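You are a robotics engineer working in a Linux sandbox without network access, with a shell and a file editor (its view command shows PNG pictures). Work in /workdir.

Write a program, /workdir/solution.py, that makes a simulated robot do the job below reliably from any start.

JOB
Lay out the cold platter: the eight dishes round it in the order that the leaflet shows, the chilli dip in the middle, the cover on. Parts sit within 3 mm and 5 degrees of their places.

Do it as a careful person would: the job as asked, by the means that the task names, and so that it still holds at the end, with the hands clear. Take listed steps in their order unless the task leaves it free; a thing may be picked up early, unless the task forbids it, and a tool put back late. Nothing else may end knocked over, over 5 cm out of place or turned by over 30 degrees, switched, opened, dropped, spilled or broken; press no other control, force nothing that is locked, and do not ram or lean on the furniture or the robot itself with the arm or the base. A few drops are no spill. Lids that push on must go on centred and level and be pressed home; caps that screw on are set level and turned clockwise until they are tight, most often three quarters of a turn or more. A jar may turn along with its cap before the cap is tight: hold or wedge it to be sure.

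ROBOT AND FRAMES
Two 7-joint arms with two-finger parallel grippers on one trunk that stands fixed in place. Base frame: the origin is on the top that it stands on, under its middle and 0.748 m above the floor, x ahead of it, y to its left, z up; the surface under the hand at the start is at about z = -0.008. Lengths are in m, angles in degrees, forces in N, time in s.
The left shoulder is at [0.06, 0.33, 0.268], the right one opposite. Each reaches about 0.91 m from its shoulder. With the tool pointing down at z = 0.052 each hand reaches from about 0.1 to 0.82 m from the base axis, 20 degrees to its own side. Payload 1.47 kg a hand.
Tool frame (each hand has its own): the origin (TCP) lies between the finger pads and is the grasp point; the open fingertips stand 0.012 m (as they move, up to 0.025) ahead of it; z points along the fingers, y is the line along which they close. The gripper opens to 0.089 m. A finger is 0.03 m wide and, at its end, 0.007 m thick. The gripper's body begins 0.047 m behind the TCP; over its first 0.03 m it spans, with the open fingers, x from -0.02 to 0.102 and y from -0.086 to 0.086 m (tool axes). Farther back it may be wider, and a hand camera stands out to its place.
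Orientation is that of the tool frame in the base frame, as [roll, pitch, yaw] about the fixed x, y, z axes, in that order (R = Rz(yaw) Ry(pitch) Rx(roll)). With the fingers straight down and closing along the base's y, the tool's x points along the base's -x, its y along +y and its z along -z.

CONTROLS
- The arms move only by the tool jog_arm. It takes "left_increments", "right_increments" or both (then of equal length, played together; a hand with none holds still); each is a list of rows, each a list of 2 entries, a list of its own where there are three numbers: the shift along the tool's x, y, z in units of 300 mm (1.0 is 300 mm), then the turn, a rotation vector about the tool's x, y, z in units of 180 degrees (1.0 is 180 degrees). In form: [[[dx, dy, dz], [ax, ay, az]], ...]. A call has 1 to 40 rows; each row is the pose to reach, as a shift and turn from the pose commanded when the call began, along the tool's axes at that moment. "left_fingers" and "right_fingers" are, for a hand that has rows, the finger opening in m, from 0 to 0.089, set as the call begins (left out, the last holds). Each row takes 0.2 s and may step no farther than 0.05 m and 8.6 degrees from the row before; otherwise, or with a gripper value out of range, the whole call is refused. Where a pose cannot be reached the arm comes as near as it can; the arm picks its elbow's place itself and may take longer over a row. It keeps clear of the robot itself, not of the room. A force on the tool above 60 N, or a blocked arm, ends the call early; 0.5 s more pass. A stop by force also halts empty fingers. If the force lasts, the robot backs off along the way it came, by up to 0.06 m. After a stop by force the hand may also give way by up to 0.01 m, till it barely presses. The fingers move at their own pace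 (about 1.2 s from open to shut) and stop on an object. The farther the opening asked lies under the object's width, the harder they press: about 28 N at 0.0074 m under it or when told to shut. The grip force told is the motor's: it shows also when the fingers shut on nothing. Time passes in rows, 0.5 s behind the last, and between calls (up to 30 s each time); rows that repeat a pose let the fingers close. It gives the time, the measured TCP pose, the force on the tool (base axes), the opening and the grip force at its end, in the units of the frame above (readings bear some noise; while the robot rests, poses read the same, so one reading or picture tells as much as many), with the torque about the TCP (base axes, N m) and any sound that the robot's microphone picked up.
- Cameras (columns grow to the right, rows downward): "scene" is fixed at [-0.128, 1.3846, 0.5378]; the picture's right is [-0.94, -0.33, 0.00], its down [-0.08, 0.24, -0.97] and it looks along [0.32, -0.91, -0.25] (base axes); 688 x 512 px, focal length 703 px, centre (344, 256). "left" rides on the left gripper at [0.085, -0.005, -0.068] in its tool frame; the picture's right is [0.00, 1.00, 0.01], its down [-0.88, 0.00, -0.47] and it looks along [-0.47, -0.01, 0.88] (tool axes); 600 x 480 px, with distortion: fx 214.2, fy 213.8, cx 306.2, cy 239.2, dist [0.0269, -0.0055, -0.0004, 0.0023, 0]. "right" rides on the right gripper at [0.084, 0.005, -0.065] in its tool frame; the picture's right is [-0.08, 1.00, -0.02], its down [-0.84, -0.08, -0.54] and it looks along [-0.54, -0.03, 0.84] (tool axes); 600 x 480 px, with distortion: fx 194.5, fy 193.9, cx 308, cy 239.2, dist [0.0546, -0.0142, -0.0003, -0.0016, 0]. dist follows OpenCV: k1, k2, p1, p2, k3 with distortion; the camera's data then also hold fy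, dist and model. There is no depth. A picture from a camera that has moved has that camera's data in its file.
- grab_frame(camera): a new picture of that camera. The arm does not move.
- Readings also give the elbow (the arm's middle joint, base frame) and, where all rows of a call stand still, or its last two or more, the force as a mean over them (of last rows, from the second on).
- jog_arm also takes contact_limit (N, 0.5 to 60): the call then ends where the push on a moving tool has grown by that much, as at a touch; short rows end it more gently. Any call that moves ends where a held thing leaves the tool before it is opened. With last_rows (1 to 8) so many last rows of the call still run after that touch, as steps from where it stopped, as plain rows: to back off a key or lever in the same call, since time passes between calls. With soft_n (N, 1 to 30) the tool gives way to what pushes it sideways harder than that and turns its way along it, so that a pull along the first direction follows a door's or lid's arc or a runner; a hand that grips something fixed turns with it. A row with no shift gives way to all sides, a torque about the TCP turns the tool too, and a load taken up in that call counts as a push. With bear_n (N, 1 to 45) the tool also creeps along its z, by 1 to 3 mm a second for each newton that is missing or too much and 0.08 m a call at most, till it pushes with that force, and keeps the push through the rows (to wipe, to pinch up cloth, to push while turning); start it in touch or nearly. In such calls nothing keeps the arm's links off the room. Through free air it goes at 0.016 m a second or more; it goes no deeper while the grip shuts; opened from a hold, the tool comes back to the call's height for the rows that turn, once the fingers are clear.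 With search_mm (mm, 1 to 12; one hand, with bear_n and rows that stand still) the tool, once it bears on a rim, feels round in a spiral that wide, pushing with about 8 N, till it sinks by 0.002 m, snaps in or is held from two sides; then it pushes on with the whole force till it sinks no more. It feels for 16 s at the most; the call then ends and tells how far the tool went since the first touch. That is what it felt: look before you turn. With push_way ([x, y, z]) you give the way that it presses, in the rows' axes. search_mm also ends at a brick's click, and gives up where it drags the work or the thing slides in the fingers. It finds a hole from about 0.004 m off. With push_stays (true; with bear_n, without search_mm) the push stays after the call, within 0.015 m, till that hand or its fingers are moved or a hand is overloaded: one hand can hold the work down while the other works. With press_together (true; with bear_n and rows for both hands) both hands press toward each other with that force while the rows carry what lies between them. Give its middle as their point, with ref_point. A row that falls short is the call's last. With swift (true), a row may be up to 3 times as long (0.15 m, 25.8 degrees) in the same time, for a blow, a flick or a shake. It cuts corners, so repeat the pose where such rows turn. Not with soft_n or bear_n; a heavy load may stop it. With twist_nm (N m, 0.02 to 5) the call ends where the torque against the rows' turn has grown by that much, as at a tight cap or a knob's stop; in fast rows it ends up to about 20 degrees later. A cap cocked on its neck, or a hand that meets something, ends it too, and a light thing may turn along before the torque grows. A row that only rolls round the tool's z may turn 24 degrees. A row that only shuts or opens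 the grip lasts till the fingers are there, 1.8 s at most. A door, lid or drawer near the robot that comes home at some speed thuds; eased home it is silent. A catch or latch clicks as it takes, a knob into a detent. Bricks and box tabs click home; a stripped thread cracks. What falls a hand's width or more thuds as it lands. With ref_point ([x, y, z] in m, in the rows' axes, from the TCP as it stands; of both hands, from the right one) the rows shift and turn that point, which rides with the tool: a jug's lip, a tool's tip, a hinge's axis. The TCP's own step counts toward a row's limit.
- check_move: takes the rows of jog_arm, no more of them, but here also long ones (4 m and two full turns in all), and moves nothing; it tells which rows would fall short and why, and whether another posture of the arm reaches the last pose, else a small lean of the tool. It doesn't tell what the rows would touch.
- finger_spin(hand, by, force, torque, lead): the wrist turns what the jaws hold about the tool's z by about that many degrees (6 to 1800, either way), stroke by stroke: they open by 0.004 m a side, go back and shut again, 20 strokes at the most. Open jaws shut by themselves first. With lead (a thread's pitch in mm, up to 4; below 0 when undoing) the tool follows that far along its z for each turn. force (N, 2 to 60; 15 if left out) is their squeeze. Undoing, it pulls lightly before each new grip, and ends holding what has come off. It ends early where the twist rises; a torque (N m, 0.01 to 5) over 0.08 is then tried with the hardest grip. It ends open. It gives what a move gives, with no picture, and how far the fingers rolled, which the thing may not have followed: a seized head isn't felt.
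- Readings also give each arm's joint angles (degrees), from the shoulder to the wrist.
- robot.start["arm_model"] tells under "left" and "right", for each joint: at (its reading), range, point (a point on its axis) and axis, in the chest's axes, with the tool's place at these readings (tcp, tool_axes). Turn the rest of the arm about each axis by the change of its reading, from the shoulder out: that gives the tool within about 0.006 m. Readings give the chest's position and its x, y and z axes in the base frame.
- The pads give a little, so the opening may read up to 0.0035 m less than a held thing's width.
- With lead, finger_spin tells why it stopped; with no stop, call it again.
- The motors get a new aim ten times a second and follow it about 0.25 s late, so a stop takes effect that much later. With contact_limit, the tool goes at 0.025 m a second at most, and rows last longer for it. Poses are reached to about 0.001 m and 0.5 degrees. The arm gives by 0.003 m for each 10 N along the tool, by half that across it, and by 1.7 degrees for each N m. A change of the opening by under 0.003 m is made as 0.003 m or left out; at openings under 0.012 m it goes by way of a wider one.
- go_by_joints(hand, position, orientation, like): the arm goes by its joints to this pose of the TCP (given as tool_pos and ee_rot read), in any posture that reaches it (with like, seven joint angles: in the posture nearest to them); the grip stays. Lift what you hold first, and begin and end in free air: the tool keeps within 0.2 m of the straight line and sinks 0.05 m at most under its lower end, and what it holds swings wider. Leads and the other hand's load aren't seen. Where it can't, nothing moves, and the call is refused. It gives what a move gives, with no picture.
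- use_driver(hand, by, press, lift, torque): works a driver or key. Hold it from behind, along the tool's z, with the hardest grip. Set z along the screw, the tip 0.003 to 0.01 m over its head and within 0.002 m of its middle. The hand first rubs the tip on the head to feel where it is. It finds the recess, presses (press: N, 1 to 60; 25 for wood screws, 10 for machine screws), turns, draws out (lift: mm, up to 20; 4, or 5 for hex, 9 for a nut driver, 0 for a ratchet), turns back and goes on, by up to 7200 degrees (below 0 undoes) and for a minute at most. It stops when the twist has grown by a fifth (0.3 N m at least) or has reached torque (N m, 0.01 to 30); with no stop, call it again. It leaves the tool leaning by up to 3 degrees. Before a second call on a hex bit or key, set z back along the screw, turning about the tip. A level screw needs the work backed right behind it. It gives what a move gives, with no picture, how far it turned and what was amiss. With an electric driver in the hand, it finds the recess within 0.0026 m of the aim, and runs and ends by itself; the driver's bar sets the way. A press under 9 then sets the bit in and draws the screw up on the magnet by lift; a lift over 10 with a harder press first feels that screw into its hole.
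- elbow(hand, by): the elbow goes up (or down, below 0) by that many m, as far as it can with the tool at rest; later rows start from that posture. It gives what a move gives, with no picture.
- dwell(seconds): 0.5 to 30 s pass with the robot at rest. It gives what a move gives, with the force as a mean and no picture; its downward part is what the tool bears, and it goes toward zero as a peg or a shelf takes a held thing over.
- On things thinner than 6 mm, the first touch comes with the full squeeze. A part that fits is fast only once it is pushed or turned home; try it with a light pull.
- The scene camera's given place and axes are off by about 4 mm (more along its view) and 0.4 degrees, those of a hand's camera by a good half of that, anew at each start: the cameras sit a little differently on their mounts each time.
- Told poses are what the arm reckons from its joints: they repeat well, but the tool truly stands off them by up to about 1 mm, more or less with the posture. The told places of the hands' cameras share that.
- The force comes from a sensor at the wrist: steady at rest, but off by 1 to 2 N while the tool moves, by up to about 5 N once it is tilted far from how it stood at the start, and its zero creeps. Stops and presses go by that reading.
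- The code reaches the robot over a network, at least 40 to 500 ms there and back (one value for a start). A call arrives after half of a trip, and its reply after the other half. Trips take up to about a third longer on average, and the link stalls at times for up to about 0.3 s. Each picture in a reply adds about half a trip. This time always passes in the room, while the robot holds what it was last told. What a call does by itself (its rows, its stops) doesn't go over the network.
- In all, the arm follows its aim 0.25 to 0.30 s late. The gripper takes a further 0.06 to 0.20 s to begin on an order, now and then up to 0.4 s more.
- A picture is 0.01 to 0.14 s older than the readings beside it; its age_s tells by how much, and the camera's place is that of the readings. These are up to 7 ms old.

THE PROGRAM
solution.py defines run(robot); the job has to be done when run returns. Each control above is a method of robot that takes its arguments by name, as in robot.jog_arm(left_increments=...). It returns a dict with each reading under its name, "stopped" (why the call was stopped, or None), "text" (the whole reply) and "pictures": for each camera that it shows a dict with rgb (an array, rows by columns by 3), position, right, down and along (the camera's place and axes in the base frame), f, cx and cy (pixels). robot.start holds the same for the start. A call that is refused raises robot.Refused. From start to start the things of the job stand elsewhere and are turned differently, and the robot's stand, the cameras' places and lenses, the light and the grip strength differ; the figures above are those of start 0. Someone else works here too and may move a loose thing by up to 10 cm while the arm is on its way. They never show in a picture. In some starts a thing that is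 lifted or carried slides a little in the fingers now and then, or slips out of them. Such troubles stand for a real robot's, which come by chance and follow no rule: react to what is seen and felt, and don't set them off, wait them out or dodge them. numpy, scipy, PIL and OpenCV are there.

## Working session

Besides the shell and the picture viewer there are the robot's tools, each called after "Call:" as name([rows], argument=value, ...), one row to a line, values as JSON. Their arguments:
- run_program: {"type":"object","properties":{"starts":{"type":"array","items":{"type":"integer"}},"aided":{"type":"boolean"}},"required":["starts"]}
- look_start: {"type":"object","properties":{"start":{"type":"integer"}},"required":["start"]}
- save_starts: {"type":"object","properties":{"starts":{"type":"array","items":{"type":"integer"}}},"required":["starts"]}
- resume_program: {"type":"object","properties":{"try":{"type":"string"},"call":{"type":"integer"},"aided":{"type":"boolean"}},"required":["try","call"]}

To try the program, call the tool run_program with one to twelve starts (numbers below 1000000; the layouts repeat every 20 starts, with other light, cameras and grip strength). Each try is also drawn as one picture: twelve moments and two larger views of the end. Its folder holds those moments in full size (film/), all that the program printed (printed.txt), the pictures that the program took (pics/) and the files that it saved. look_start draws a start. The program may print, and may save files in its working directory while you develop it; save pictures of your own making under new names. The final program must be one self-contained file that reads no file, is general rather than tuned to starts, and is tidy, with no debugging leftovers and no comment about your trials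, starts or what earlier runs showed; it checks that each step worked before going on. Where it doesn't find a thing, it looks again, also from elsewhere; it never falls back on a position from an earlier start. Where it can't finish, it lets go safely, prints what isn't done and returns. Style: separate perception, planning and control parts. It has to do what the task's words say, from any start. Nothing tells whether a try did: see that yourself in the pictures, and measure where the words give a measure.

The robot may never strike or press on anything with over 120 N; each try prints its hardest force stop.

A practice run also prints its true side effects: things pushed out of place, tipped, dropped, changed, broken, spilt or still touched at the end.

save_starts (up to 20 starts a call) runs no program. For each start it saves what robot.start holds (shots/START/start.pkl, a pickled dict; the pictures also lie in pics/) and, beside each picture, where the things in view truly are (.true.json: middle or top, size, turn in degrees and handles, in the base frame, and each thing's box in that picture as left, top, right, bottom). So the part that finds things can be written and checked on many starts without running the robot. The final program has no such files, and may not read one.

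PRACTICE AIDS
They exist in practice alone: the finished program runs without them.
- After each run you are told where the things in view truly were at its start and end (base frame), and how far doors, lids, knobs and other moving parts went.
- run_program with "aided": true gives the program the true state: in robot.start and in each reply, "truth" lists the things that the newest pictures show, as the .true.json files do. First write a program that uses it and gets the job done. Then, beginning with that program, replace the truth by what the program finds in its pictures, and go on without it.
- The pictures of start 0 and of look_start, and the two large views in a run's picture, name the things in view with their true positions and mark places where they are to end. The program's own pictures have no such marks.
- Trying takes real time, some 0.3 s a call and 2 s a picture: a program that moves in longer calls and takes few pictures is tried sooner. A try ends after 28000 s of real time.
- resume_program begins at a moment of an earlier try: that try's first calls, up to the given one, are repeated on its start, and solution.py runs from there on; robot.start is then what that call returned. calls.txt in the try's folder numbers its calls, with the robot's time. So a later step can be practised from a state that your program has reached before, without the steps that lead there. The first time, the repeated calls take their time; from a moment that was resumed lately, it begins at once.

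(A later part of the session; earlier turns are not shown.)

```bash
cd /workdir && cat src/c1_view.py src/c2_find.py
```

```text
# =============================================================================
# Perception: pictures, and fitting a shape's lines to them
# =============================================================================

CHANNELS = {
    "white": lambda rgb: rgb.min(axis=2),
    "dark": lambda rgb: -rgb.min(axis=2),
    "gold": lambda rgb: rgb[..., 1] - rgb[..., 2],
    "blue": lambda rgb: rgb[..., 2] - 0.75 * rgb[..., 1] - 0.25 * rgb[..., 0],
}
PROFILE_STEP = 0.5      # pixels between the samples across a line
THINNEST_LINE = 1.1     # blur leaves no line with a half width under this many pixels


class View:
    """A hand camera's picture, with the tool's pose and the part that the gripper hides."""

    def __init__(self, picture, mount, opening, correction):
        rgb = cv2.GaussianBlur(np.asarray(picture["rgb"], np.float32), (0, 0), 0.6)
        bright = rgb.min(axis=2) >= np.percentile(rgb.min(axis=2), 75)
        self.rgb = rgb / np.maximum(np.median(rgb[bright], axis=0), 1.0).astype(np.float32)
        self.size = np.array(rgb.shape[1::-1])
        self.focal = np.array([picture["f"], picture.get("fy", picture["f"])])
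        self.centre = np.array([picture["cx"], picture["cy"]])
        self.distortion = np.array(picture.get("dist", np.zeros(5)), float)
        self.told = self.camera_pose(picture)
        self.tool = self.told @ inverse(mount)
        self.opening = opening
        self._channels = {}
        self.correct(correction)

    @staticmethod
    def camera_pose(picture):
        pose = make_pose(picture["position"])
        axes = np.column_stack([picture["right"], picture["down"], picture["along"]])
        pose[:3, :3] = Rotation.from_matrix(axes).as_matrix()
        return pose

    def correct(self, correction):
        """Take the camera's true place on its mount into account."""
        self.pose = self.told @ correction
        self.eye = self.pose[:3, 3]
        self.gripper = self.silhouette([apply(self.tool, part) for part in gripper_parts(self.opening)])

    def project(self, points, pose=None):
        pose = self.pose if pose is None else pose
        local = (points - pose[:3, 3]) @ pose[:3, :3]
        depth = np.maximum(local[..., 2], 1e-3)
        x, y = local[..., 0] / depth, local[..., 1] / depth
        k1, k2, p1, p2, k3 = self.distortion
        r2 = x * x + y * y
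        corner = np.sum((self.size / 2 / self.focal) ** 2)
        inside, r2 = r2 < corner, np.minimum(r2, corner)
        gain = 1 + r2 * (k1 + r2 * (k2 + r2 * k3))
        u = x * gain + inside * (2 * p1 * x * y + p2 * (r2 + 2 * x * x))
        v = y * gain + inside * (2 * p2 * x * y + p1 * (r2 + 2 * y * y))
        return np.stack([u, v], axis=-1) * self.focal + self.centre

    def on_plane(self, pixels, height):
        """Where the rays of pixels meet a level plane; rays that miss it end far away."""
        matrix = np.array([[self.focal[0], 0, self.centre[0]], [0, self.focal[1], self.centre[1]], [0, 0, 1]])
        flat = cv2.undistortPoints(np.array(pixels, float).reshape(-1, 1, 2), matrix, self.distortion)[:, 0]
        rays = np.column_stack([flat, np.ones(len(flat))]) @ self.pose[:3, :3].T
        return self.eye + rays * ((self.eye[2] - height) / np.maximum(-rays[:, 2:], 1e-3))

    def silhouette(self, bodies):
        """Mask of the pixels that convex bodies, given by their points, cover."""
        mask = np.zeros(self.size[::-1], np.uint8)
        for points in bodies:
            pixels = np.clip(self.project(points), -5000, 5000).round().astype(np.int32)
            cv2.fillConvexPoly(mask, cv2.convexHull(pixels), 1)
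        return cv2.dilate(mask, np.ones((3, 3), np.uint8))

    def shows(self, pixels, hidden=None):
        """Which pixels lie in the picture and outside a mask (the gripper's if none is given)."""
        hidden = self.gripper if hidden is None else hidden
        inside = np.all((pixels >= 2) & (pixels < self.size - 3), axis=-1)
        index = np.clip(pixels, 0, self.size - 1).round().astype(int)
        return inside & (hidden[index[..., 1], index[..., 0]] == 0)

    def channel(self, name):
        if name not in self._channels:
            self._channels[name] = np.ascontiguousarray(CHANNELS[name](self.rgb))
        return self._channels[name]

    def pixels_per_metre(self, point):
        return self.focal[0] / max((point - self.eye) @ self.pose[:3, 2], 0.05)


def sample(image, pixels):
    """An image's values at a two-dimensional array of pixels."""
    return cv2.remap(image, pixels.astype(np.float32), None, cv2.INTER_LINEAR, borderMode=cv2.BORDER_REPLICATE)


@dataclass
class Edges:
    """Places on a shape where a view should show an edge, and the edge strength across each."""
    view: View
    points: np.ndarray      # in the shape's frame
    pixels: np.ndarray
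    normals: np.ndarray
    sides: np.ndarray       # which edge of a stripe each place is; 0 on a border
    weights: np.ndarray
    strength: np.ndarray    # one row for each place, centred on it

    def offsets(self, pose, camera=None):
        """How far along their normals the places lie with the shape at a pose."""
        return np.sum((self.view.project(apply(pose, self.points), camera) - self.pixels) * self.normals, axis=1)

    def peaks(self, around, window):
        """Offset and strength of the strongest edge near each given offset."""
        count = self.strength.shape[1]
        offsets = (np.arange(count) - count // 2) * PROFILE_STEP
        before, here, after = self.strength[:, :-2], self.strength[:, 1:-1], self.strength[:, 2:]
        near = np.abs(offsets[1:-1] - np.reshape(around, (-1, 1))) <= window
        heights = np.where(near & (here > before) & (here >= after), np.maximum(here, 0), 0)
        at = np.arange(len(here)), heights.argmax(axis=1)
        bend = np.minimum(before[at] - 2 * here[at] + after[at], -1e-6)
        fraction = np.clip((before[at] - after[at]) / (2 * bend), -1, 1)
        return offsets[1:-1][at[1]] + fraction * PROFILE_STEP, heights[at]


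def probe(view, line, pose, reach, hidden=None):
    """Measure the edges of a line up to reach pixels aside; None if it is out of sight."""
    points = apply(pose, line.points)
    across, along = line.across @ pose[:3, :3].T, line.along @ pose[:3, :3].T
    pixels = view.project(points)
    seen = view.shows(pixels, hidden)
    if seen.sum() < 2:
        return None
    normals = unit(view.project(points + 1e-4 * along) - pixels)[:, ::-1] * (1, -1)
    stretch = np.sum((view.project(points + 1e-4 * across) - pixels) * normals, axis=1) / 1e-4
    normals *= np.where(stretch < 0, -1, 1)[:, None]
    half = np.maximum(np.abs(stretch) * line.width / 2, THINNEST_LINE) * (line.width > 0)
    # Where a rim's wall is in sight, the edge between the two is faint.
    facing = np.clip(np.sum(unit(view.eye - points) * across, axis=1) / 0.3, -1, 1) * line.walled
    steps = np.arange(-int(reach / PROFILE_STEP) - 2, int(reach / PROFILE_STEP) + 3) * PROFILE_STEP
    sides = (1, -1) if line.width else (1,)
    strength, weights = [], []
    for side in sides:
        offsets = side * half[seen, None] + steps
        profile = sample(view.channel(line.channel), pixels[seen, None] + offsets[..., None] * normals[seen, None])
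        fall = side * (profile[:, :-4] - profile[:, 4:])
        strength.append(np.maximum(fall / (np.abs(fall) + line.contrast), -0.2))
        weights.append(1 - 0.6 * side * facing[seen])
    repeated = (np.tile(values[seen], (len(sides), 1)) for values in (line.points, pixels, normals))
    return Edges(view, *repeated, np.repeat(sides, seen.sum()) * (line.width > 0), np.concatenate(weights),
                 np.vstack(strength))


@dataclass
class Fit:
    pose: np.ndarray
    score: float    # mean edge strength on the lines in sight, up to 1
    seen: float     # share of the lines that is in sight


def best_step(strength, weights, slopes):
    """The step, in units of the search's spread, that puts the most places on edges."""
    random = np.random.default_rng(0)
    rows, middle = np.arange(len(strength)), strength.shape[1] // 2
    best = np.zeros((1, slopes.shape[1]))
    for width in (1.0, 0.4, 0.15):
        slack = int(0.3 * width * np.median(np.linalg.norm(slopes, axis=1)) / PROFILE_STEP)
        widened = cv2.dilate(strength, np.ones((1, 2 * slack + 1), np.uint8))
        steps = np.repeat(best, 1200 // len(best), axis=0)
        steps = np.vstack([best, steps + random.uniform(-width, width, steps.shape)])
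        columns = np.clip((steps @ slopes.T / PROFILE_STEP).round().astype(int) + middle, 0, 2 * middle)
        scores = widened[rows, columns] @ weights / weights.sum() - 0.01 * np.sum(steps ** 2, axis=1)
        best = np.vstack([steps[np.argsort(-scores)[:11]], np.zeros(slopes.shape[1])])
    return best[0]


def shape_edges(view, shape, pose, reach, blockers=()):
    """The edges of a shape's lines in a view, and the share of the lines that is in sight."""
    front = view.gripper | view.silhouette(blockers)
    found, expected = [], 0
    for line in shape.lines(apply(inverse(pose), view.eye)):
        hidden = front | view.silhouette([apply(pose, body) for body in line.behind]) if line.behind else front
        found.append(probe(view, line, pose, reach, hidden))
        expected += len(line.points) * (2 if line.width else 1)
    found = [edges for edges in found if edges]
    return found, sum(len(edges.points) for edges in found) / max(expected, 1)


def fit_pose(views, shape, pose, spread, blockers=(), axes=None):
    """Move a pose so that a shape's lines lie on the edges in the views.

    spread holds how far the pose may be off: three shifts along and three turns about the axes (the pose's
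    own if none are given), the turns round the shape's top. blockers are convex bodies in front of the shape.
    """
    axes = pose[:3, :3] if axes is None else axes
    spread = np.array(spread, float) * (1, 1, 1, 1, 1, not shape.round)
    free = np.flatnonzero(spread)

    def moved(start, step):
        change = np.zeros(6)
        change[free] = step * spread[free]
        return shifted(turned_about(start, apply(start, shape.top), axes @ change[3:]), axes @ change[:3])

    fit = Fit(pose, 0.0, 0.0)
    for share in (1.0, 0.3, 0.0, 0.0):
        scale = max(view.pixels_per_metre(apply(pose, shape.top)) for view in views)
        reach = 4 + 1.5 * share * scale * (spread[:3].max() + shape.radius * np.radians(spread[3:].max()))
        found, shares = zip(*(shape_edges(view, shape, pose, reach, blockers) for view in views))
        found = sum(found, [])
        if max(shares) < 0.15:
            return Fit(pose, 0.0, 0.0)
        # A step's last entry is the width that blur adds to the stripes.
        nudged = [moved(pose, 1e-3 * step) for step in np.eye(len(free))]
        slopes = [np.column_stack([edges.offsets(other) / 1e-3 for other in nudged] + [0.3 * edges.sides])
                  for edges in found]
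        all_slopes = np.vstack(slopes)
        weights = np.concatenate([edges.weights for edges in found])
        step = np.zeros(len(free) + 1)
        if share:
            strength = np.vstack([edges.strength for edges in found])
            step[:-1] = share * best_step(strength, weights, share * all_slopes[:, :-1])
        offsets, heights = np.hstack([edges.peaks(slope @ step, 2.0) for edges, slope in zip(found, slopes)])
        for tolerance in (1.5, 0.9, 0.6, 0.6):
            trust = weights * heights ** 2 / (1 + ((all_slopes @ step - offsets) / tolerance) ** 2)
            weighted = all_slopes.T * trust
            step = np.linalg.solve(weighted @ all_slopes + 0.5 * np.eye(len(step)), weighted @ offsets)
        pose = moved(pose, step[:-1])
        agreement = heights * np.exp(-0.5 * ((all_slopes @ step - offsets) / (0.6 + 0.0003 * scale)) ** 2)
        fit = Fit(pose, float(np.average(agreement, weights=weights)), max(shares))
    return fit


def fit_held(view, shape, pose):
    """Fit a piece between the fingers, which don't hide it and which keep it from moving sideways."""
    view, shape = copy.copy(view), copy.copy(shape)
    view.gripper, shape.held = np.zeros_like(view.gripper), True
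    spreads = (0.003, 0.0012, 0.002, 0.7, 2, 1.5), (0.011, 0.0015, 0.007, 1, 9, 2)
    return max((fit_pose([view], shape, pose, spread, axes=view.tool[:3, :3]) for spread in spreads),
               key=lambda fit: fit.score)


# =============================================================================
# Perception: finding things
# =============================================================================

SCAN_STEP = 0.002       # between the places that a scan tries
SCAN_LAYER = 0.004      # between the planes that it looks at
SCAN_DIRECTIONS = 16


def line_responses(view, line, plane, hidden, slack):
    """For each direction, a map of how much a level plane's points look like the line running that way."""
    pixels = view.project(plane)
    image, shown = sample(view.channel(line.channel), pixels), view.shows(pixels, hidden)
    falls = []
    for x, y, _ in circle((line.width / 2 + 0.002) / (SCAN_STEP / 2), 0, SCAN_DIRECTIONS):
        beside = cv2.warpAffine(image, np.array([[1, 0, -y], [0, 1, -x]]), image.shape, borderMode=cv2.BORDER_REPLICATE)
        falls.append((image - beside) / (np.abs(image - beside) + line.contrast) * shown)
    if line.width:
        falls = [(fall + falls[index - SCAN_DIRECTIONS // 2]) / 2 for index, fall in enumerate(falls)]
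    kernel = np.ones((2 * slack + 1, 2 * slack + 1), np.uint8)
    return [(100 * cv2.dilate(fall, kernel)[::2, ::2]).astype(np.int16) for fall in falls]


def scan(view, shape, poses, reach, count, blockers=(), slack=1):
    """Slide each of the poses, which lie at one place, over the table; give those that suit the view best."""
    centre = apply(poses[0], shape.middle)
    margin, size = int(shape.radius / SCAN_STEP) + 8, 2 * int(reach / SCAN_STEP) + 1
    axis = (np.arange(2 * (size + 2 * margin)) / 2 - margin - size // 2) * SCAN_STEP
    plane = grid(axis + centre[0], axis + centre[1], [0]).reshape(len(axis), len(axis), 3)
    ray = (centre - view.eye) / (centre - view.eye)[2]
    first_layer, responses = apply(poses[0], shape.top)[2], {}
    best, chosen = np.zeros((size, size), np.float32), np.zeros((size, size), int)
    for index, pose in enumerate(poses):
        total, places = np.zeros((size, size), np.int16), 1
        for line in shape.scan_lines(apply(inverse(pose), view.eye)):
            line = line.moved(pose)
            layers = ((line.points[:, 2] - first_layer) / SCAN_LAYER).round() * SCAN_LAYER + first_layer
            flat = line.points + np.outer(layers - line.points[:, 2], ray) - centre
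            along = line.along - np.outer(line.along[:, 2], ray)
            directions = ((np.arctan2(-along[:, 0], along[:, 1])) * SCAN_DIRECTIONS / (2 * np.pi)).round().astype(int)
            cells = (flat[:, :2] / SCAN_STEP).round().astype(int).clip(-margin, margin) + margin
            for (x, y), layer, direction in zip(cells.tolist(), layers.tolist(), directions.tolist()):
                kind = line.channel, line.width, layer
                if kind not in responses:
                    hidden = view.gripper | view.silhouette(blockers)
                    responses[kind] = line_responses(view, line, plane + UP * layer, hidden, slack)
                total += responses[kind][direction][x:x + size, y:y + size]
            places += len(cells)
        scores = total * np.float32(0.01 / places)
        chosen[scores > best] = index
        np.maximum(best, scores, out=best)
    fits = []
    for _ in range(count):
        x, y = np.unravel_index(best.argmax(), best.shape)
        slide = np.array([x - size // 2, y - size // 2, 0]) * SCAN_STEP
        fits.append(Fit(shifted(poses[chosen[x, y]], slide), float(best[x, y]), 1.0))
        cv2.circle(best, (int(y), int(x)), 7, -1.0, -1)
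    return fits


def dark_spots(view, sizes, count):
    """Pixels at the middles of the darkest round patches, for each of the given sizes in pixels."""
    darkness = -np.log(view.channel("white") + 0.05)
    spots = []
    for size in sizes:
        depth = cv2.GaussianBlur(darkness, (0, 0), size / 3) - cv2.GaussianBlur(darkness, (0, 0), size / 1.5)
        peaks = (depth == cv2.dilate(depth, np.ones((size, size), np.uint8))) & (view.gripper == 0)
        rows, columns = np.nonzero(peaks)
        spots.append(np.column_stack([columns, rows])[np.argsort(-depth[peaks])[:count]])
    return np.vstack(spots)


def best_of(fits):
    return max(fits, key=lambda fit: fit.score * min(fit.seen / 0.5, 1.0), default=Fit(np.eye(4), 0.0, 0.0))


def find_bare_platter(view, centre, reach):
    """The empty platter, whose size isn't known yet: one of unit scale floats at the height that makes up for it."""
    platter, fits = Platter(1.0), []
    for scale in np.linspace(0.88, 1.12, 7):
        floating = centre + (view.eye - centre) * (1 - 1 / scale)
        fits += scan(view, platter, [level_pose(floating, yaw) for yaw in platter.yaws], reach, 1)
    fits.sort(key=lambda fit: -fit.score)
    return best_of(fit_pose([view], platter, fit.pose, (0.005, 0.005, 0.012, 0.5, 0.5, 3)) for fit in fits[:2])


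def find_leaflet(view, table):
    """The leaflet, by the pattern of its dark pictures on the white sheet."""
    leaflet = Leaflet()
    ink = np.array([leaflet.on_picture(picture, circle(0.7, 0, 10)) for picture in leaflet.PICTURES])
    paper = np.array([leaflet.on_picture(picture, circle(1.3, 0, 10)) for picture in leaflet.PICTURES])
    spots = view.on_plane(dark_spots(view, (12, 20, 34, 56), 15), table + leaflet.top[2])
    spots = spots[np.linalg.norm(spots - view.eye, axis=1) < 0.8]
    brightness = np.log(cv2.GaussianBlur(view.channel("white"), (0, 0), 1.0) + 0.05)
    guesses = []
    for spot, yaw, picture in itertools.product(spots, np.arange(0, 360, 4.0), ink[:2].mean(axis=1)):
        pose = level_pose(spot, yaw) @ make_pose(-picture)
        if unit(view.eye - spot) @ (pose @ leaflet.SHEET)[:3, 2] > 0.25:
            inner, outer = view.project(apply(pose, ink)), view.project(apply(pose, paper))
            contrast = np.clip(sample(brightness, outer) - sample(brightness, inner), -0.6, 0.6)
            guesses.append((np.mean(contrast * view.shows(inner) * view.shows(outer)), pose))
    guesses.sort(key=lambda guess: -guess[0])
    return best_of(fit_pose([view], leaflet, pose, (0.012, 0.012, 0.003, 0, 0, 4)) for _, pose in guesses[:4])


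def find_standing(views, shape, centres, reach, count, least):
    """Up to count pieces of a shape that stand about level, near one of the centres and at about its height."""
    fits = []
    for view, centre in itertools.product(views, centres):
        for guess in scan(view, shape, [level_pose(centre, yaw) for yaw in shape.yaws], reach, 2 * count + 2):
            known = any(level_distance(guess.pose, fit.pose) < 0.02 and fit.score > 0.65 for fit in fits)
            if guess.score > 0.35 and not known:
                near = fit_pose([view], shape, guess.pose, (0.005, 0.005, 0.008, 7, 7, 5))
                if near.score > least:
                    fits.append(fit_pose(views, shape, near.pose, (0.003, 0.003, 0.005, 5, 5, 2)))
    apart = []
    for fit in sorted(fits, key=lambda fit: -fit.score):
        gaps = [np.linalg.norm(fit.pose[:3, 3] - other.pose[:3, 3]) for other in apart]
        if fit.score > least and fit.seen > 0.6 and min(gaps, default=1.0) > 0.025:
            apart.append(fit)
    return apart[:count]


def find_tipped(views, shape, centre, reach, blockers):
    """A piece that leans or lies on its side near a centre."""
    poses = []
    for tilt, way, yaw in itertools.product(range(18, 100, 18), range(0, 360, 20), shape.yaws[::3]):
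        pose = make_pose(centre, tilt * heading(way)) @ level_pose(-shape.middle, yaw)
        poses.append(shifted(pose, UP * (centre[2] - apply(pose, shape.body)[:, 2].min())))
    fits = [fit_pose([view], shape, guess.pose, (0.006, 0.006, 0.008, 12, 12, 10))
            for view in views for guess in scan(view, shape, poses, reach, 6, blockers, slack=2)]
    fits.sort(key=lambda fit: -fit.score * fit.seen)
    return best_of(fit_pose(views, shape, fit.pose, (0.005, 0.005, 0.008, 8, 8, 4)) for fit in fits[:6])


def calibrate(views, fits, table=None, scale=None):
    """A camera's true place on its mount, from its views of the bare platter and a unit platter's fits in them.

    Gives the camera's correction, the platter's pose and scale (unless they are given) and the misfit in pixels.
    """
    marks, yaw = [], yaw_of(fits[0].pose)
    for view, fit in zip(views, fits):
        pose = fit.pose @ level_pose((0, 0, 0), 45 * round(wrap(yaw - yaw_of(fit.pose)) / 45))
        marks += [(edges, *edges.peaks(0, 2)) for edges in shape_edges(view, Platter(1.0), pose, 4)[0]]
    place = np.mean([fit.pose[:3, 3] for fit in fits], axis=0)

    def unpack(x):
        pose = level_pose(place + 0.05 * x[6:9], yaw + 10 * x[9])
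        return (make_pose(x[:3] * (0.001, 0.001, 0.0025), 0.125 * x[3:6]),
                pose if table is None else at_height(pose, table), scale or 1 + 0.3 * x[10])

    def residuals(x):
        correction, pose, size = unpack(x)
        sized = pose @ np.diag([size, size, size, 1])
        return np.concatenate([(edges.offsets(sized, edges.view.told @ correction) - offsets) * heights
                               for edges, offsets, heights in marks] + [x])

    result = least_squares(residuals, least_squares(residuals, np.zeros(11)).x, loss="soft_l1", f_scale=0.3)
    return *unpack(result.x), float(np.percentile(np.abs(result.fun), 92))
```

```bash
cd /workdir && cat src/c3_scene.py src/d_planning.py
```

```text
# =============================================================================
# Perception: telling the foods apart, and keeping track of the things on the table
# =============================================================================

FOODS = {
    "roast pork": (0.80, 0.21, 0.19), "cucumber": (0.28, 0.57, 0.18), "tofu": (0.98, 0.97, 0.92),
    "carrot": (1.00, 0.55, 0.27), "black fungus": (0.22, 0.20, 0.18), "pickled radish": (0.90, 0.78, 0.20),
    "peanut": (0.58, 0.31, 0.14), "red cabbage": (0.50, 0.21, 0.49),
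}


def colour_at(views, points):
    colours = []
    for view in views:
        pixels = view.project(points)
        colours.append(sample(view.rgb, pixels[None])[0][view.shows(pixels)])
    colours = np.vstack(colours)
    return np.median(colours, axis=0) + 0.01 if len(colours) else np.ones(3)


def food_colour(views, dish, pose):
    """The colour of what a dish holds, against its white rim."""
    return colour_at(views, apply(pose, dish.food)) / colour_at(views, apply(pose, dish.rim.points))


def colour_gaps(colours, others):
    """How unlike each of the colours is to each of the others: mostly by hue, a little by brightness."""
    def traits(rgb):
        rgb = np.array(list(rgb))
        value = rgb.max(axis=1, keepdims=True)
        chroma = rgb @ [[1, 0], [-0.5, 0.866], [-0.5, -0.866]] / value
        return np.hstack([chroma / np.hypot(np.linalg.norm(chroma, axis=1, keepdims=True), 0.25), 0.35 * np.log(value)])

    return np.sum((traits(colours)[:, None] - traits(others)) ** 2, axis=2)


def name_foods(colours):
    """The names of the eight foods, in the order of their colours; None if these aren't the eight."""
    gaps = colour_gaps(colours, FOODS.values())
    rows, columns = linear_sum_assignment(gaps)
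    return [list(FOODS)[column] for column in columns] if gaps[rows, columns].mean() < 0.3 else None


def read_order(view, leaflet):
    """The foods on the leaflet's picture from above, clockwise from its top."""
    angles, radii = grid(np.linspace(-12, 12, 7), np.linspace(0.52, 0.8, 7)).T
    patches = [heading(90 - 45 * index + angles) * radii[:, None] for index in range(8)] + [circle(1.25, 0, 30)]
    colours = [colour_at([view], apply(leaflet.pose, leaflet.shape.on_picture(Leaflet.PLAN, patch)))
               for patch in patches]
    return name_foods(colours[:8] / colours[8])


@dataclass(eq=False)
class Thing:
    name: str
    shape: Shape
    pose: np.ndarray = None     # where it was last seen
    colour: np.ndarray = None
    seat: np.ndarray = None     # its place, in the platter's frame
    seated: bool = False

    def body(self):
        return apply(self.pose, self.shape.body)

    def middle(self):
        return apply(self.pose, self.shape.middle)


class Scene:
    """What is known about the things on the table."""
    RIM_SEEN, COVER_SEEN, PLATTER_SEEN = 0.5, 0.3, 0.42     # the least scores of fits that are believed

    def __init__(self):
        self.table = 0.0
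        self.leaflet = Thing("leaflet", Leaflet())
        self.platter = Thing("platter", Platter(1.0))
        self.dishes = []
        self.set_scale(1.0)

    def set_scale(self, scale):
        self.dish = Dish(scale)
        self.platter.shape = Platter(scale)
        self.pot = Thing("chilli dip", Pot(scale), seat=self.platter.shape.centre_seat)
        self.cover = Thing("cover", Cover(scale), seat=self.platter.shape.centre_seat)

    def pieces(self):
        """All that goes onto the platter, in the order of the steps."""
        return self.dishes + [self.pot, self.cover]

    def others(self, piece):
        return [thing for thing in self.pieces() + [self.platter] if thing is not piece and thing.pose is not None]

    def obstacles(self, piece):
        """Points on the surfaces of the other things."""
        return np.vstack([apply(thing.pose, thing.shape.surface) for thing in self.others(piece)])

    def on_table(self, point, height=0.0):
        return np.array([point[0], point[1], self.table + height])

    def in_seat(self, piece):
        error = inverse(self.platter.pose @ piece.seat) @ piece.pose
        shift = apply(error, piece.shape.top) - piece.shape.top
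        return (np.hypot(*shift[:2]) < 0.0025 and abs(shift[2]) < 0.0035
                and tilt_of(error) < (2 if piece is self.cover else 3.5)
                and (piece.shape.round or abs(yaw_of(error)) < 3.5))

    def judge(self, pieces):
        """Note which of the pieces sit in their seats."""
        for piece in pieces:
            piece.seated = piece.seat is not None and self.in_seat(piece)
        self.platter.shape.load = [(piece.shape, piece.seat) for piece in self.pieces()[:-1] if piece.seated]

    def track_platter(self, views, blockers=()):
        """Find the platter where it was, or else round about."""
        shape, pose = self.platter.shape, at_height(self.platter.pose, self.table)
        spread = (0.005, 0.005, 0.0006, 0, 0, 2)
        fit = fit_pose(views, shape, pose, spread, blockers)
        if fit.score < 0.5:
            poses = [pose @ level_pose((0, 0, 0), yaw) for yaw in shape.yaws]
            fit = best_of([fit] + [fit_pose(views, shape, guess.pose, spread, blockers)
                                   for view in views for guess in scan(view, shape, poses, 0.14, 3, blockers)])
        found = fit.score > self.PLATTER_SEEN and fit.seen > 0.2
        if found:
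            self.platter.pose = fit.pose
        return found

    def track(self, piece, views, shift=0.006, turn=5):
        """Find a piece close to where it was."""
        fit = fit_pose(views, piece.shape, piece.pose, (shift, shift, 0.004, turn, turn, turn))
        found = fit.score > (self.COVER_SEEN if piece is self.cover else self.RIM_SEEN) + 0.05 and fit.seen > 0.6
        if found:
            piece.pose = fit.pose
        return found

    def take_stock(self, views, centre):
        """Find and name the dishes; tell the middle of those in sight, if any are."""
        fits = find_standing(views, self.dish, [self.on_table(centre, 0.004)], 0.26, 8, self.RIM_SEEN)
        if len(fits) == len(FOODS):
            colours = [food_colour(views, self.dish, fit.pose) for fit in fits]
            self.dishes = [Thing(name, self.dish, fit.pose, colour)
                           for name, fit, colour in zip(name_foods(colours) or (), fits, colours)]
        return np.mean([fit.pose[:3, 3] for fit in fits], axis=0) if fits else None

    def find_single(self, piece, views, centre, heights):
        """Find the pot or the cover near a centre."""
        least = self.COVER_SEEN if piece is self.cover else self.RIM_SEEN - 0.1
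        fits = find_standing(views, piece.shape, [self.on_table(centre, z) for z in heights], 0.22, 1, least)
        if fits:
            piece.pose = fits[0].pose
        return bool(fits)

    def find_dishes(self, views, centre, heights):
        """Find the known dishes near a centre, and tell which they are."""
        fits = find_standing(views, self.dish, [self.on_table(centre, z) for z in heights], 0.18, 8, self.RIM_SEEN)
        if not fits:
            return []
        gaps = colour_gaps([food_colour(views, self.dish, fit.pose) for fit in fits],
                           [dish.colour for dish in self.dishes])
        gaps += [[0.05 * min(level_distance(fit.pose, dish.pose) / 0.05, 1) for dish in self.dishes] for fit in fits]
        pairs = [(fits[row], self.dishes[column]) for row, column in zip(*linear_sum_assignment(gaps))
                 if gaps[row, column] < 0.4]
        for fit, dish in pairs:
            dish.pose = fit.pose
        return [dish for _, dish in pairs]

    def find_again(self, piece, views, centre):
        """Bring all that lies round a centre up to date, and tell whether a piece is among it."""
        heights = (0.005, 0.02, 0.035)
        if level_distance(make_pose(centre), self.platter.pose) < 0.25:
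            self.track_platter(views)
        found = self.find_dishes(views, centre, heights)
        for single in {self.pot, piece} - set(self.dishes):
            if self.find_single(single, views, centre, heights):
                found.append(single)
        if piece not in found:
            blockers = [] if piece is self.cover else [thing.body() for thing in found]
            fit = find_tipped(views, piece.shape, self.on_table(centre, 0.005), 0.13, blockers)
            taken = any(np.linalg.norm(fit.pose[:3, 3] - thing.pose[:3, 3]) < 0.02
                        for thing in found if thing.shape is piece.shape)
            if fit.score > (self.COVER_SEEN if piece is self.cover else self.RIM_SEEN - 0.08) and not taken:
                piece.pose = fit.pose
                found.append(piece)
        self.judge(found)
        return piece in found

    def free_spots(self, piece, views, spots):
        """Those of the spots where the table or the tray looks bare, with room for a piece and the fingers."""
        room = piece.shape.radius + 0.025
        obstacles = self.obstacles(piece)[:, :2]
        patch = np.array([circle(r, 0, 24) for r in np.arange(0, piece.shape.radius + 0.012, 0.004)])
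        free = []
        for spot in spots:
            if np.linalg.norm(obstacles - spot[:2], axis=1).min() > room:
                for view in views:
                    pixels = view.project(spot + patch)
                    steps = np.abs(np.diff(np.log(sample(view.rgb, pixels) + 0.1), axis=0))
                    if view.shows(pixels).all() and steps.max() < 0.12:
                        free.append(spot)
                        break
        return free


# =============================================================================
# Planning
# =============================================================================

DOWN = make_pose(turn=(180, 0, 0))      # turns an upright frame into a tool that points down, and back
WRIST = np.array([0, 0, -0.247])        # in the tool frame, like the boxes that hold the palm and the camera
HAND_BOXES = (((-0.04, -0.08, -0.25), (0.04, 0.08, -0.047)), ((0.0, -0.045, -0.13), (0.12, 0.045, -0.047)))
HAND_POINTS = np.vstack([grid(*np.linspace(low, high, 4).T) for low, high in HAND_BOXES] + gripper_parts(0.089))
WIDEST_OPENING = 0.089
MOST_LEAN = 50.0        # of the tool from the vertical
CARRY_CLEARANCE = 0.012


def pointing_down(position, yaw):
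    return level_pose(position, yaw) @ DOWN


@dataclass(frozen=True)
class Stance:
    """An arm with its wrist bent one way or the other. The flipped wrist reaches closer to the shoulder."""
    arm: str
    shoulder: tuple
    flipped: bool = False

    def radius(self, point):
        return float(np.hypot(*(point - self.shoulder)[:2]))

    def bearing(self, point):
        return azimuth(point - self.shoulder)

    def other_shoulder(self):
        return np.multiply(self.shoulder, (1, -1, 1))

    def twist(self, tool):
        """The tool's turn from the middle of the last joint's range."""
        return wrap(yaw_of(tool @ DOWN) - self.bearing(apply(tool, WRIST)) - 180 * self.flipped)

    def tool_at(self, bearing, radius, height, twist):
        position = self.shoulder + radius * heading(bearing) + UP * height
        return pointing_down(position, bearing + twist + 180 * self.flipped)

    def posture(self, tool):
        """Rough joint angles for a tool pose, with the elbow up."""
        side = np.sign(self.shoulder[1])
        middle = (10, 0, 135, 170, -50) if self.flipped else (-20, 0, 135, 0, 65)
        return [float(angle) for angle in (-side * self.bearing(tool[:3, 3]), *middle, side * self.twist(tool))]

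    def strain(self, tool):
        """How awkward a tool pose is; infinite if it is out of reach."""
        radius = self.radius(apply(tool, WRIST))
        nearest, farthest = (0.11, 0.555) if self.flipped else (0.185, 0.71)
        if not nearest < radius < farthest:
            return np.inf
        own_base = np.linalg.norm((apply(tool, HAND_POINTS) - self.shoulder)[:, :2], axis=1).min()
        other_base = np.hypot(*(tool[:3, 3] - self.other_shoulder())[:2])
        excesses = ((abs(self.twist(tool)) - 110) / 35, 1.5 if self.flipped else (0.225 - radius) / 0.012,
                    (radius - farthest + 0.04) / 0.03, (0.09 - own_base) / 0.006, (0.22 - other_base) / 0.02)
        return float(np.sum(np.maximum(excesses, 0))) + abs(self.twist(tool)) / 1000


def hits_leaflet(scene, points, margin=0.015):
    if scene.leaflet.pose is None:
        return False
    local, faces = apply(inverse(scene.leaflet.pose), points), scene.leaflet.shape.faces
    return bool(np.any(np.all(local @ faces[:, :3].T + faces[:, 3] < margin, axis=1)))


def view_pose(stance, mount, scene, eye, yaw):
    """A pose in easy reach that brings the camera close to the given place and turn."""
    bearing = stance.bearing(eye)
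    tool = pointing_down(eye, bearing + np.clip(wrap(yaw - bearing), -125, 125)) @ make_pose(-mount[:3, 3])
    place = tool[:3, 3]
    away = (place - stance.other_shoulder()) * (1, 1, 0)
    place = place + unit(away) * max(0.25 - np.linalg.norm(away), 0)
    radius = np.clip(stance.radius(place), 0.25, 0.68 - 0.35 * place[2])
    tool = stance.tool_at(stance.bearing(place), radius, place[2], np.clip(stance.twist(tool), -125, 125))
    while hits_leaflet(scene, apply(tool, HAND_POINTS), 0.03):
        tool = shifted(tool, UP * 0.02)
    return tool


def line_to(start, end, step):
    """Evenly spaced poses from one to another."""
    shift, turn = end[:3, 3] - start[:3, 3], turn_of(inverse(start) @ end)
    count = int(max(np.linalg.norm(shift) / step, np.linalg.norm(turn) / 7.5)) + 1
    return [shifted(start, share * shift) @ make_pose(turn=share * turn) for share in np.arange(1, count + 1) / count]


def sweep(stance, start, twist, end, pull):
    """Poses from one to another that keep off the arm's base and turn the last joint within its range.

    twist is that at the start, not wrapped; pull draws the middle of the way toward the shoulder.
    """
    ends = np.array([start[:3, 3], end[:3, 3]])
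    yaws = [yaw_of(pose @ DOWN) for pose in (start, end)]
    leans = np.array([turn_of(level_pose((0, 0, 0), -yaw) @ pose @ DOWN) for pose, yaw in zip((start, end), yaws)])
    change = wrap(stance.twist(end) - twist)
    if abs(twist + change) > 185 and abs(change) > 20:
        change = stance.twist(end) - twist
    turn = change + wrap(yaws[1] - yaws[0] - change)
    nearest = min(0.27, *map(stance.radius, ends))

    def pose_at(share):
        place = (1 - share, share) @ ends
        radius = max(stance.radius(place) - pull * np.sin(np.pi * share), nearest)
        place = stance.shoulder + radius * heading(stance.bearing(place)) + UP * place[2]
        return level_pose(place, yaws[0] + share * turn) @ make_pose(turn=(1 - share, share) @ leans) @ DOWN

    places = [pose_at(share)[:3, 3] for share in np.linspace(0, 1, 13)]
    length = 12 * np.linalg.norm(np.diff(places, axis=0), axis=1).max()
    count = int(max(length / 0.04, (abs(turn) + np.linalg.norm(leans[1] - leans[0])) / 7.8)) + 1
    return [pose_at(share) for share in np.arange(1, count + 1) / count]


def route(stance, scene, start, twist, end, height, load=np.zeros((0, 3))):
    """Poses that rise to a height, and go across to above the end, clear of the leaflet."""
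    points = np.vstack([HAND_POINTS, load])
    for rise, pull in itertools.product(np.arange(0, 0.3, 0.03), (0, 0.04, 0.08)):
        first, last = (at_height(pose, max(pose[2, 3], height + rise)) for pose in (start, end))
        across = sweep(stance, first, twist, last, pull)
        if not any(hits_leaflet(scene, apply(pose, points), 0.008) for pose in across[:-1]):
            break
    return (line_to(start, first, 0.04) if first[2, 3] > start[2, 3] + 0.002 else []) + across


def carry_height(stance, scene, piece, start, end, load):
    """The tool's height at which a load, given in the tool frame, clears what stands along its way."""
    way = np.array([pose[:2, 3] for pose in [start] + sweep(stance, start, stance.twist(start), end, 0)])
    obstacles = scene.obstacles(piece)
    near = np.linalg.norm(obstacles[:, None, :2] - way, axis=2).min(axis=1) < piece.shape.radius + 0.03
    top = max(obstacles[near, 2].max(initial=-1), scene.table + 0.005 + scene.dish.height)
    return top + CARRY_CLEARANCE + max(pose[2, 3] - apply(pose, load)[:, 2].min() for pose in (start, end))


def finger_room(scene, tool, width, obstacles):
    """How far each finger can open from a grip; None if the hand doesn't fit there at all."""
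    lowest = apply(tool, np.vstack(gripper_parts(width) + [HAND_POINTS]))[:, 2].min()
    local = apply(inverse(tool), obstacles)
    if (lowest < scene.table + 0.007 or hits_leaflet(scene, apply(tool, HAND_POINTS), 0)
            or any(np.all((local > low) & (local < high), axis=1).any() for low, high in HAND_BOXES)):
        return None
    behind_tip = tip_reach(width) - local[:, 2]
    gaps = np.abs(local[:, 1]) - width / 2 - np.interp(behind_tip, (0.01, 0.0105, 0.04, 0.065), (7, 13, 17, 35)) / 1000
    lane = (np.abs(local[:, 0]) < 0.0165) & (behind_tip > -0.0015)
    room = np.array([gaps[lane & (side * local[:, 1] > width / 2 - 0.002)].min(initial=1.0) for side in (1, -1)])
    return room if room.min() > 0.002 else None


@dataclass(eq=False)
class Grip:
    hold: Hold
    pitch: float        # of the tool about the line along which the fingers close; 0 is from the piece's top
    tool: np.ndarray    # in the piece's frame
    slack: np.ndarray   # between the piece and each finger before they close
    cost: float


def best_grip(scene, piece, hold, pitch, obstacles):
    """The firmest way to take a piece at a hold that the things round it leave room for, or None."""
    grips = []
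    for higher, aside in itertools.product((0, 0.0025, 0.005), (0, 0.003, -0.003, 0.006, -0.006)):
        deeper = 0.01 * abs(np.sin(np.radians(pitch))) - higher - tip_reach(hold.width)
        tool = hold.frame @ DOWN @ make_pose(turn=(0, pitch, 0)) @ make_pose((aside, 0, deeper))
        room = finger_room(scene, piece.pose @ tool, hold.width, obstacles)
        if room is not None:
            slack = np.minimum(room / 2, min(0.006, (WIDEST_OPENING - hold.width) / 2))
            cost = (0.004 - min(slack.min(), 0.004)) / 0.001 + higher / 0.004 + abs(aside) / 0.005
            grips.append(Grip(hold, pitch, tool, slack, cost + tilt_of(piece.pose @ tool @ DOWN) / 25))
            if not cost:
                break
    return min(grips, key=lambda grip: grip.cost, default=None)


def obstacles_near(scene, piece, point):
    obstacles = scene.obstacles(piece)
    return obstacles[np.linalg.norm(obstacles - point, axis=1) < 0.17]


def grips_on(scene, piece, holds, pitches):
    obstacles = obstacles_near(scene, piece, piece.middle())
    grips = [best_grip(scene, piece, hold, pitch, obstacles) for hold, pitch in itertools.product(holds, pitches)
             if tilt_of(piece.pose @ hold.frame @ make_pose(turn=(0, -pitch, 0))) < MOST_LEAN]
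    return [grip for grip in grips if grip]


@dataclass(eq=False)
class Move:
    stance: Stance
    grip: Grip
    end: np.ndarray     # the piece's pose: in the platter's frame if the move seats it, else in the base frame
    seats: bool
    cost: float


def cheapest(moves):
    """The cheapest move of each stance and rough way of gripping, best first."""
    kinds = {}
    for move in sorted((move for move in moves if np.isfinite(move.cost)), key=lambda move: move.cost):
        kinds.setdefault((move.stance, round(yaw_of(move.grip.hold.frame) / 90), move.grip.pitch), move)
    return list(kinds.values())


def seating_grips(scene, piece):
    return grips_on(scene, piece, [hold for hold in piece.shape.holds if hold.seats], [0])


def seating_moves(scene, stances, piece, seat, grips):
    """Moves that take a piece straight to a seat."""
    moves = []
    for grip, stance in itertools.product(grips, stances):
        cost = grip.cost + stance.strain(piece.pose @ grip.tool)
        # A round piece goes in with the fingers square to the dishes' flat ends.
        for yaw in np.arange(0, 360, 45) - yaw_of(grip.hold.frame) if piece.shape.round else [0]:
            end = seat @ level_pose((0, 0, 0), yaw)
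            tool = scene.platter.pose @ end @ grip.tool
            if not hits_leaflet(scene, apply(tool, HAND_POINTS), 0):
                moves.append(Move(stance, grip, end, True, cost + stance.strain(tool)))
    return cheapest(moves)


def spots_near(scene, tray_middle):
    """Places round the way from the tray to the platter, which are sure to lie on the table."""
    way = np.linspace(scene.on_table(tray_middle), scene.on_table(scene.platter.middle()), 9)
    spots = way[4] + grid(np.arange(-0.4, 0.4, 0.02), np.arange(-0.4, 0.4, 0.02), [0])
    return spots[np.linalg.norm(spots[:, None] - way, axis=2).min(axis=1) < 0.18]


def aside_moves(scene, stances, piece, spots):
    """Moves that stand a piece on a free spot, upright and where an arm can take it on to its seat."""
    seating = [hold for hold in piece.shape.holds if hold.seats][::12 if piece.shape.round else 1]
    onward = [(stance, hold.frame @ DOWN) for stance, hold in itertools.product(stances, seating)]
    onward = [(stance, tool, stance.strain(scene.platter.pose @ piece.seat @ tool)) for stance, tool in onward]
    ends = [level_pose(spot, yaw) for spot in spots[::len(spots) // 16 + 1] for yaw in range(0, 360, 45)]
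    later = [min(cost + stance.strain(end @ tool) for stance, tool, cost in onward) for end in ends]
    grips = grips_on(scene, piece, piece.shape.holds, range(-105, 106, 15))
    grips.sort(key=lambda grip: grip.cost + abs(grip.pitch) / 30)
    moves = []
    for grip, stance in itertools.product(grips[:6], stances):
        cost = grip.cost + abs(grip.pitch) / 30 + stance.strain(piece.pose @ grip.tool)
        # The tool leans far only with its camera up; from the tilt that is left, the piece falls onto its base.
        left = grip.pitch - np.clip(grip.pitch, -15, MOST_LEAN)
        if np.isfinite(cost) and abs(left) <= 40:
            for end, onward_cost in zip(ends, later):
                end = end @ make_pose(turn=left * grip.hold.frame[:3, 1])
                end = shifted(end, UP * (scene.table - apply(end, piece.shape.body)[:, 2].min()))
                if not hits_leaflet(scene, apply(end @ grip.tool, HAND_POINTS), 0.03):
                    way = level_distance(end, piece.pose) / 0.2 + stance.strain(end @ grip.tool)
                    moves.append(Move(stance, grip, end, False, cost + way + onward_cost))
    return cheapest(moves)


def assign_pockets(scene, stances):
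    """Give the dishes their pockets. These are all alike, so the ring begins where the arms reach best."""
    grips = [seating_grips(scene, dish) for dish in scene.dishes]

    def cost(first):
        options = [seating_moves(scene, stances, dish, scene.platter.shape.pocket(first + index), grips[index])
                   for index, dish in enumerate(scene.dishes)]
        return sum(min(moves[0].cost, 6) ** 2 if moves else 36 for moves in options)

    first = min(range(8), key=cost)
    for index, dish in enumerate(scene.dishes):
        dish.seat = scene.platter.shape.pocket(first + index)
```

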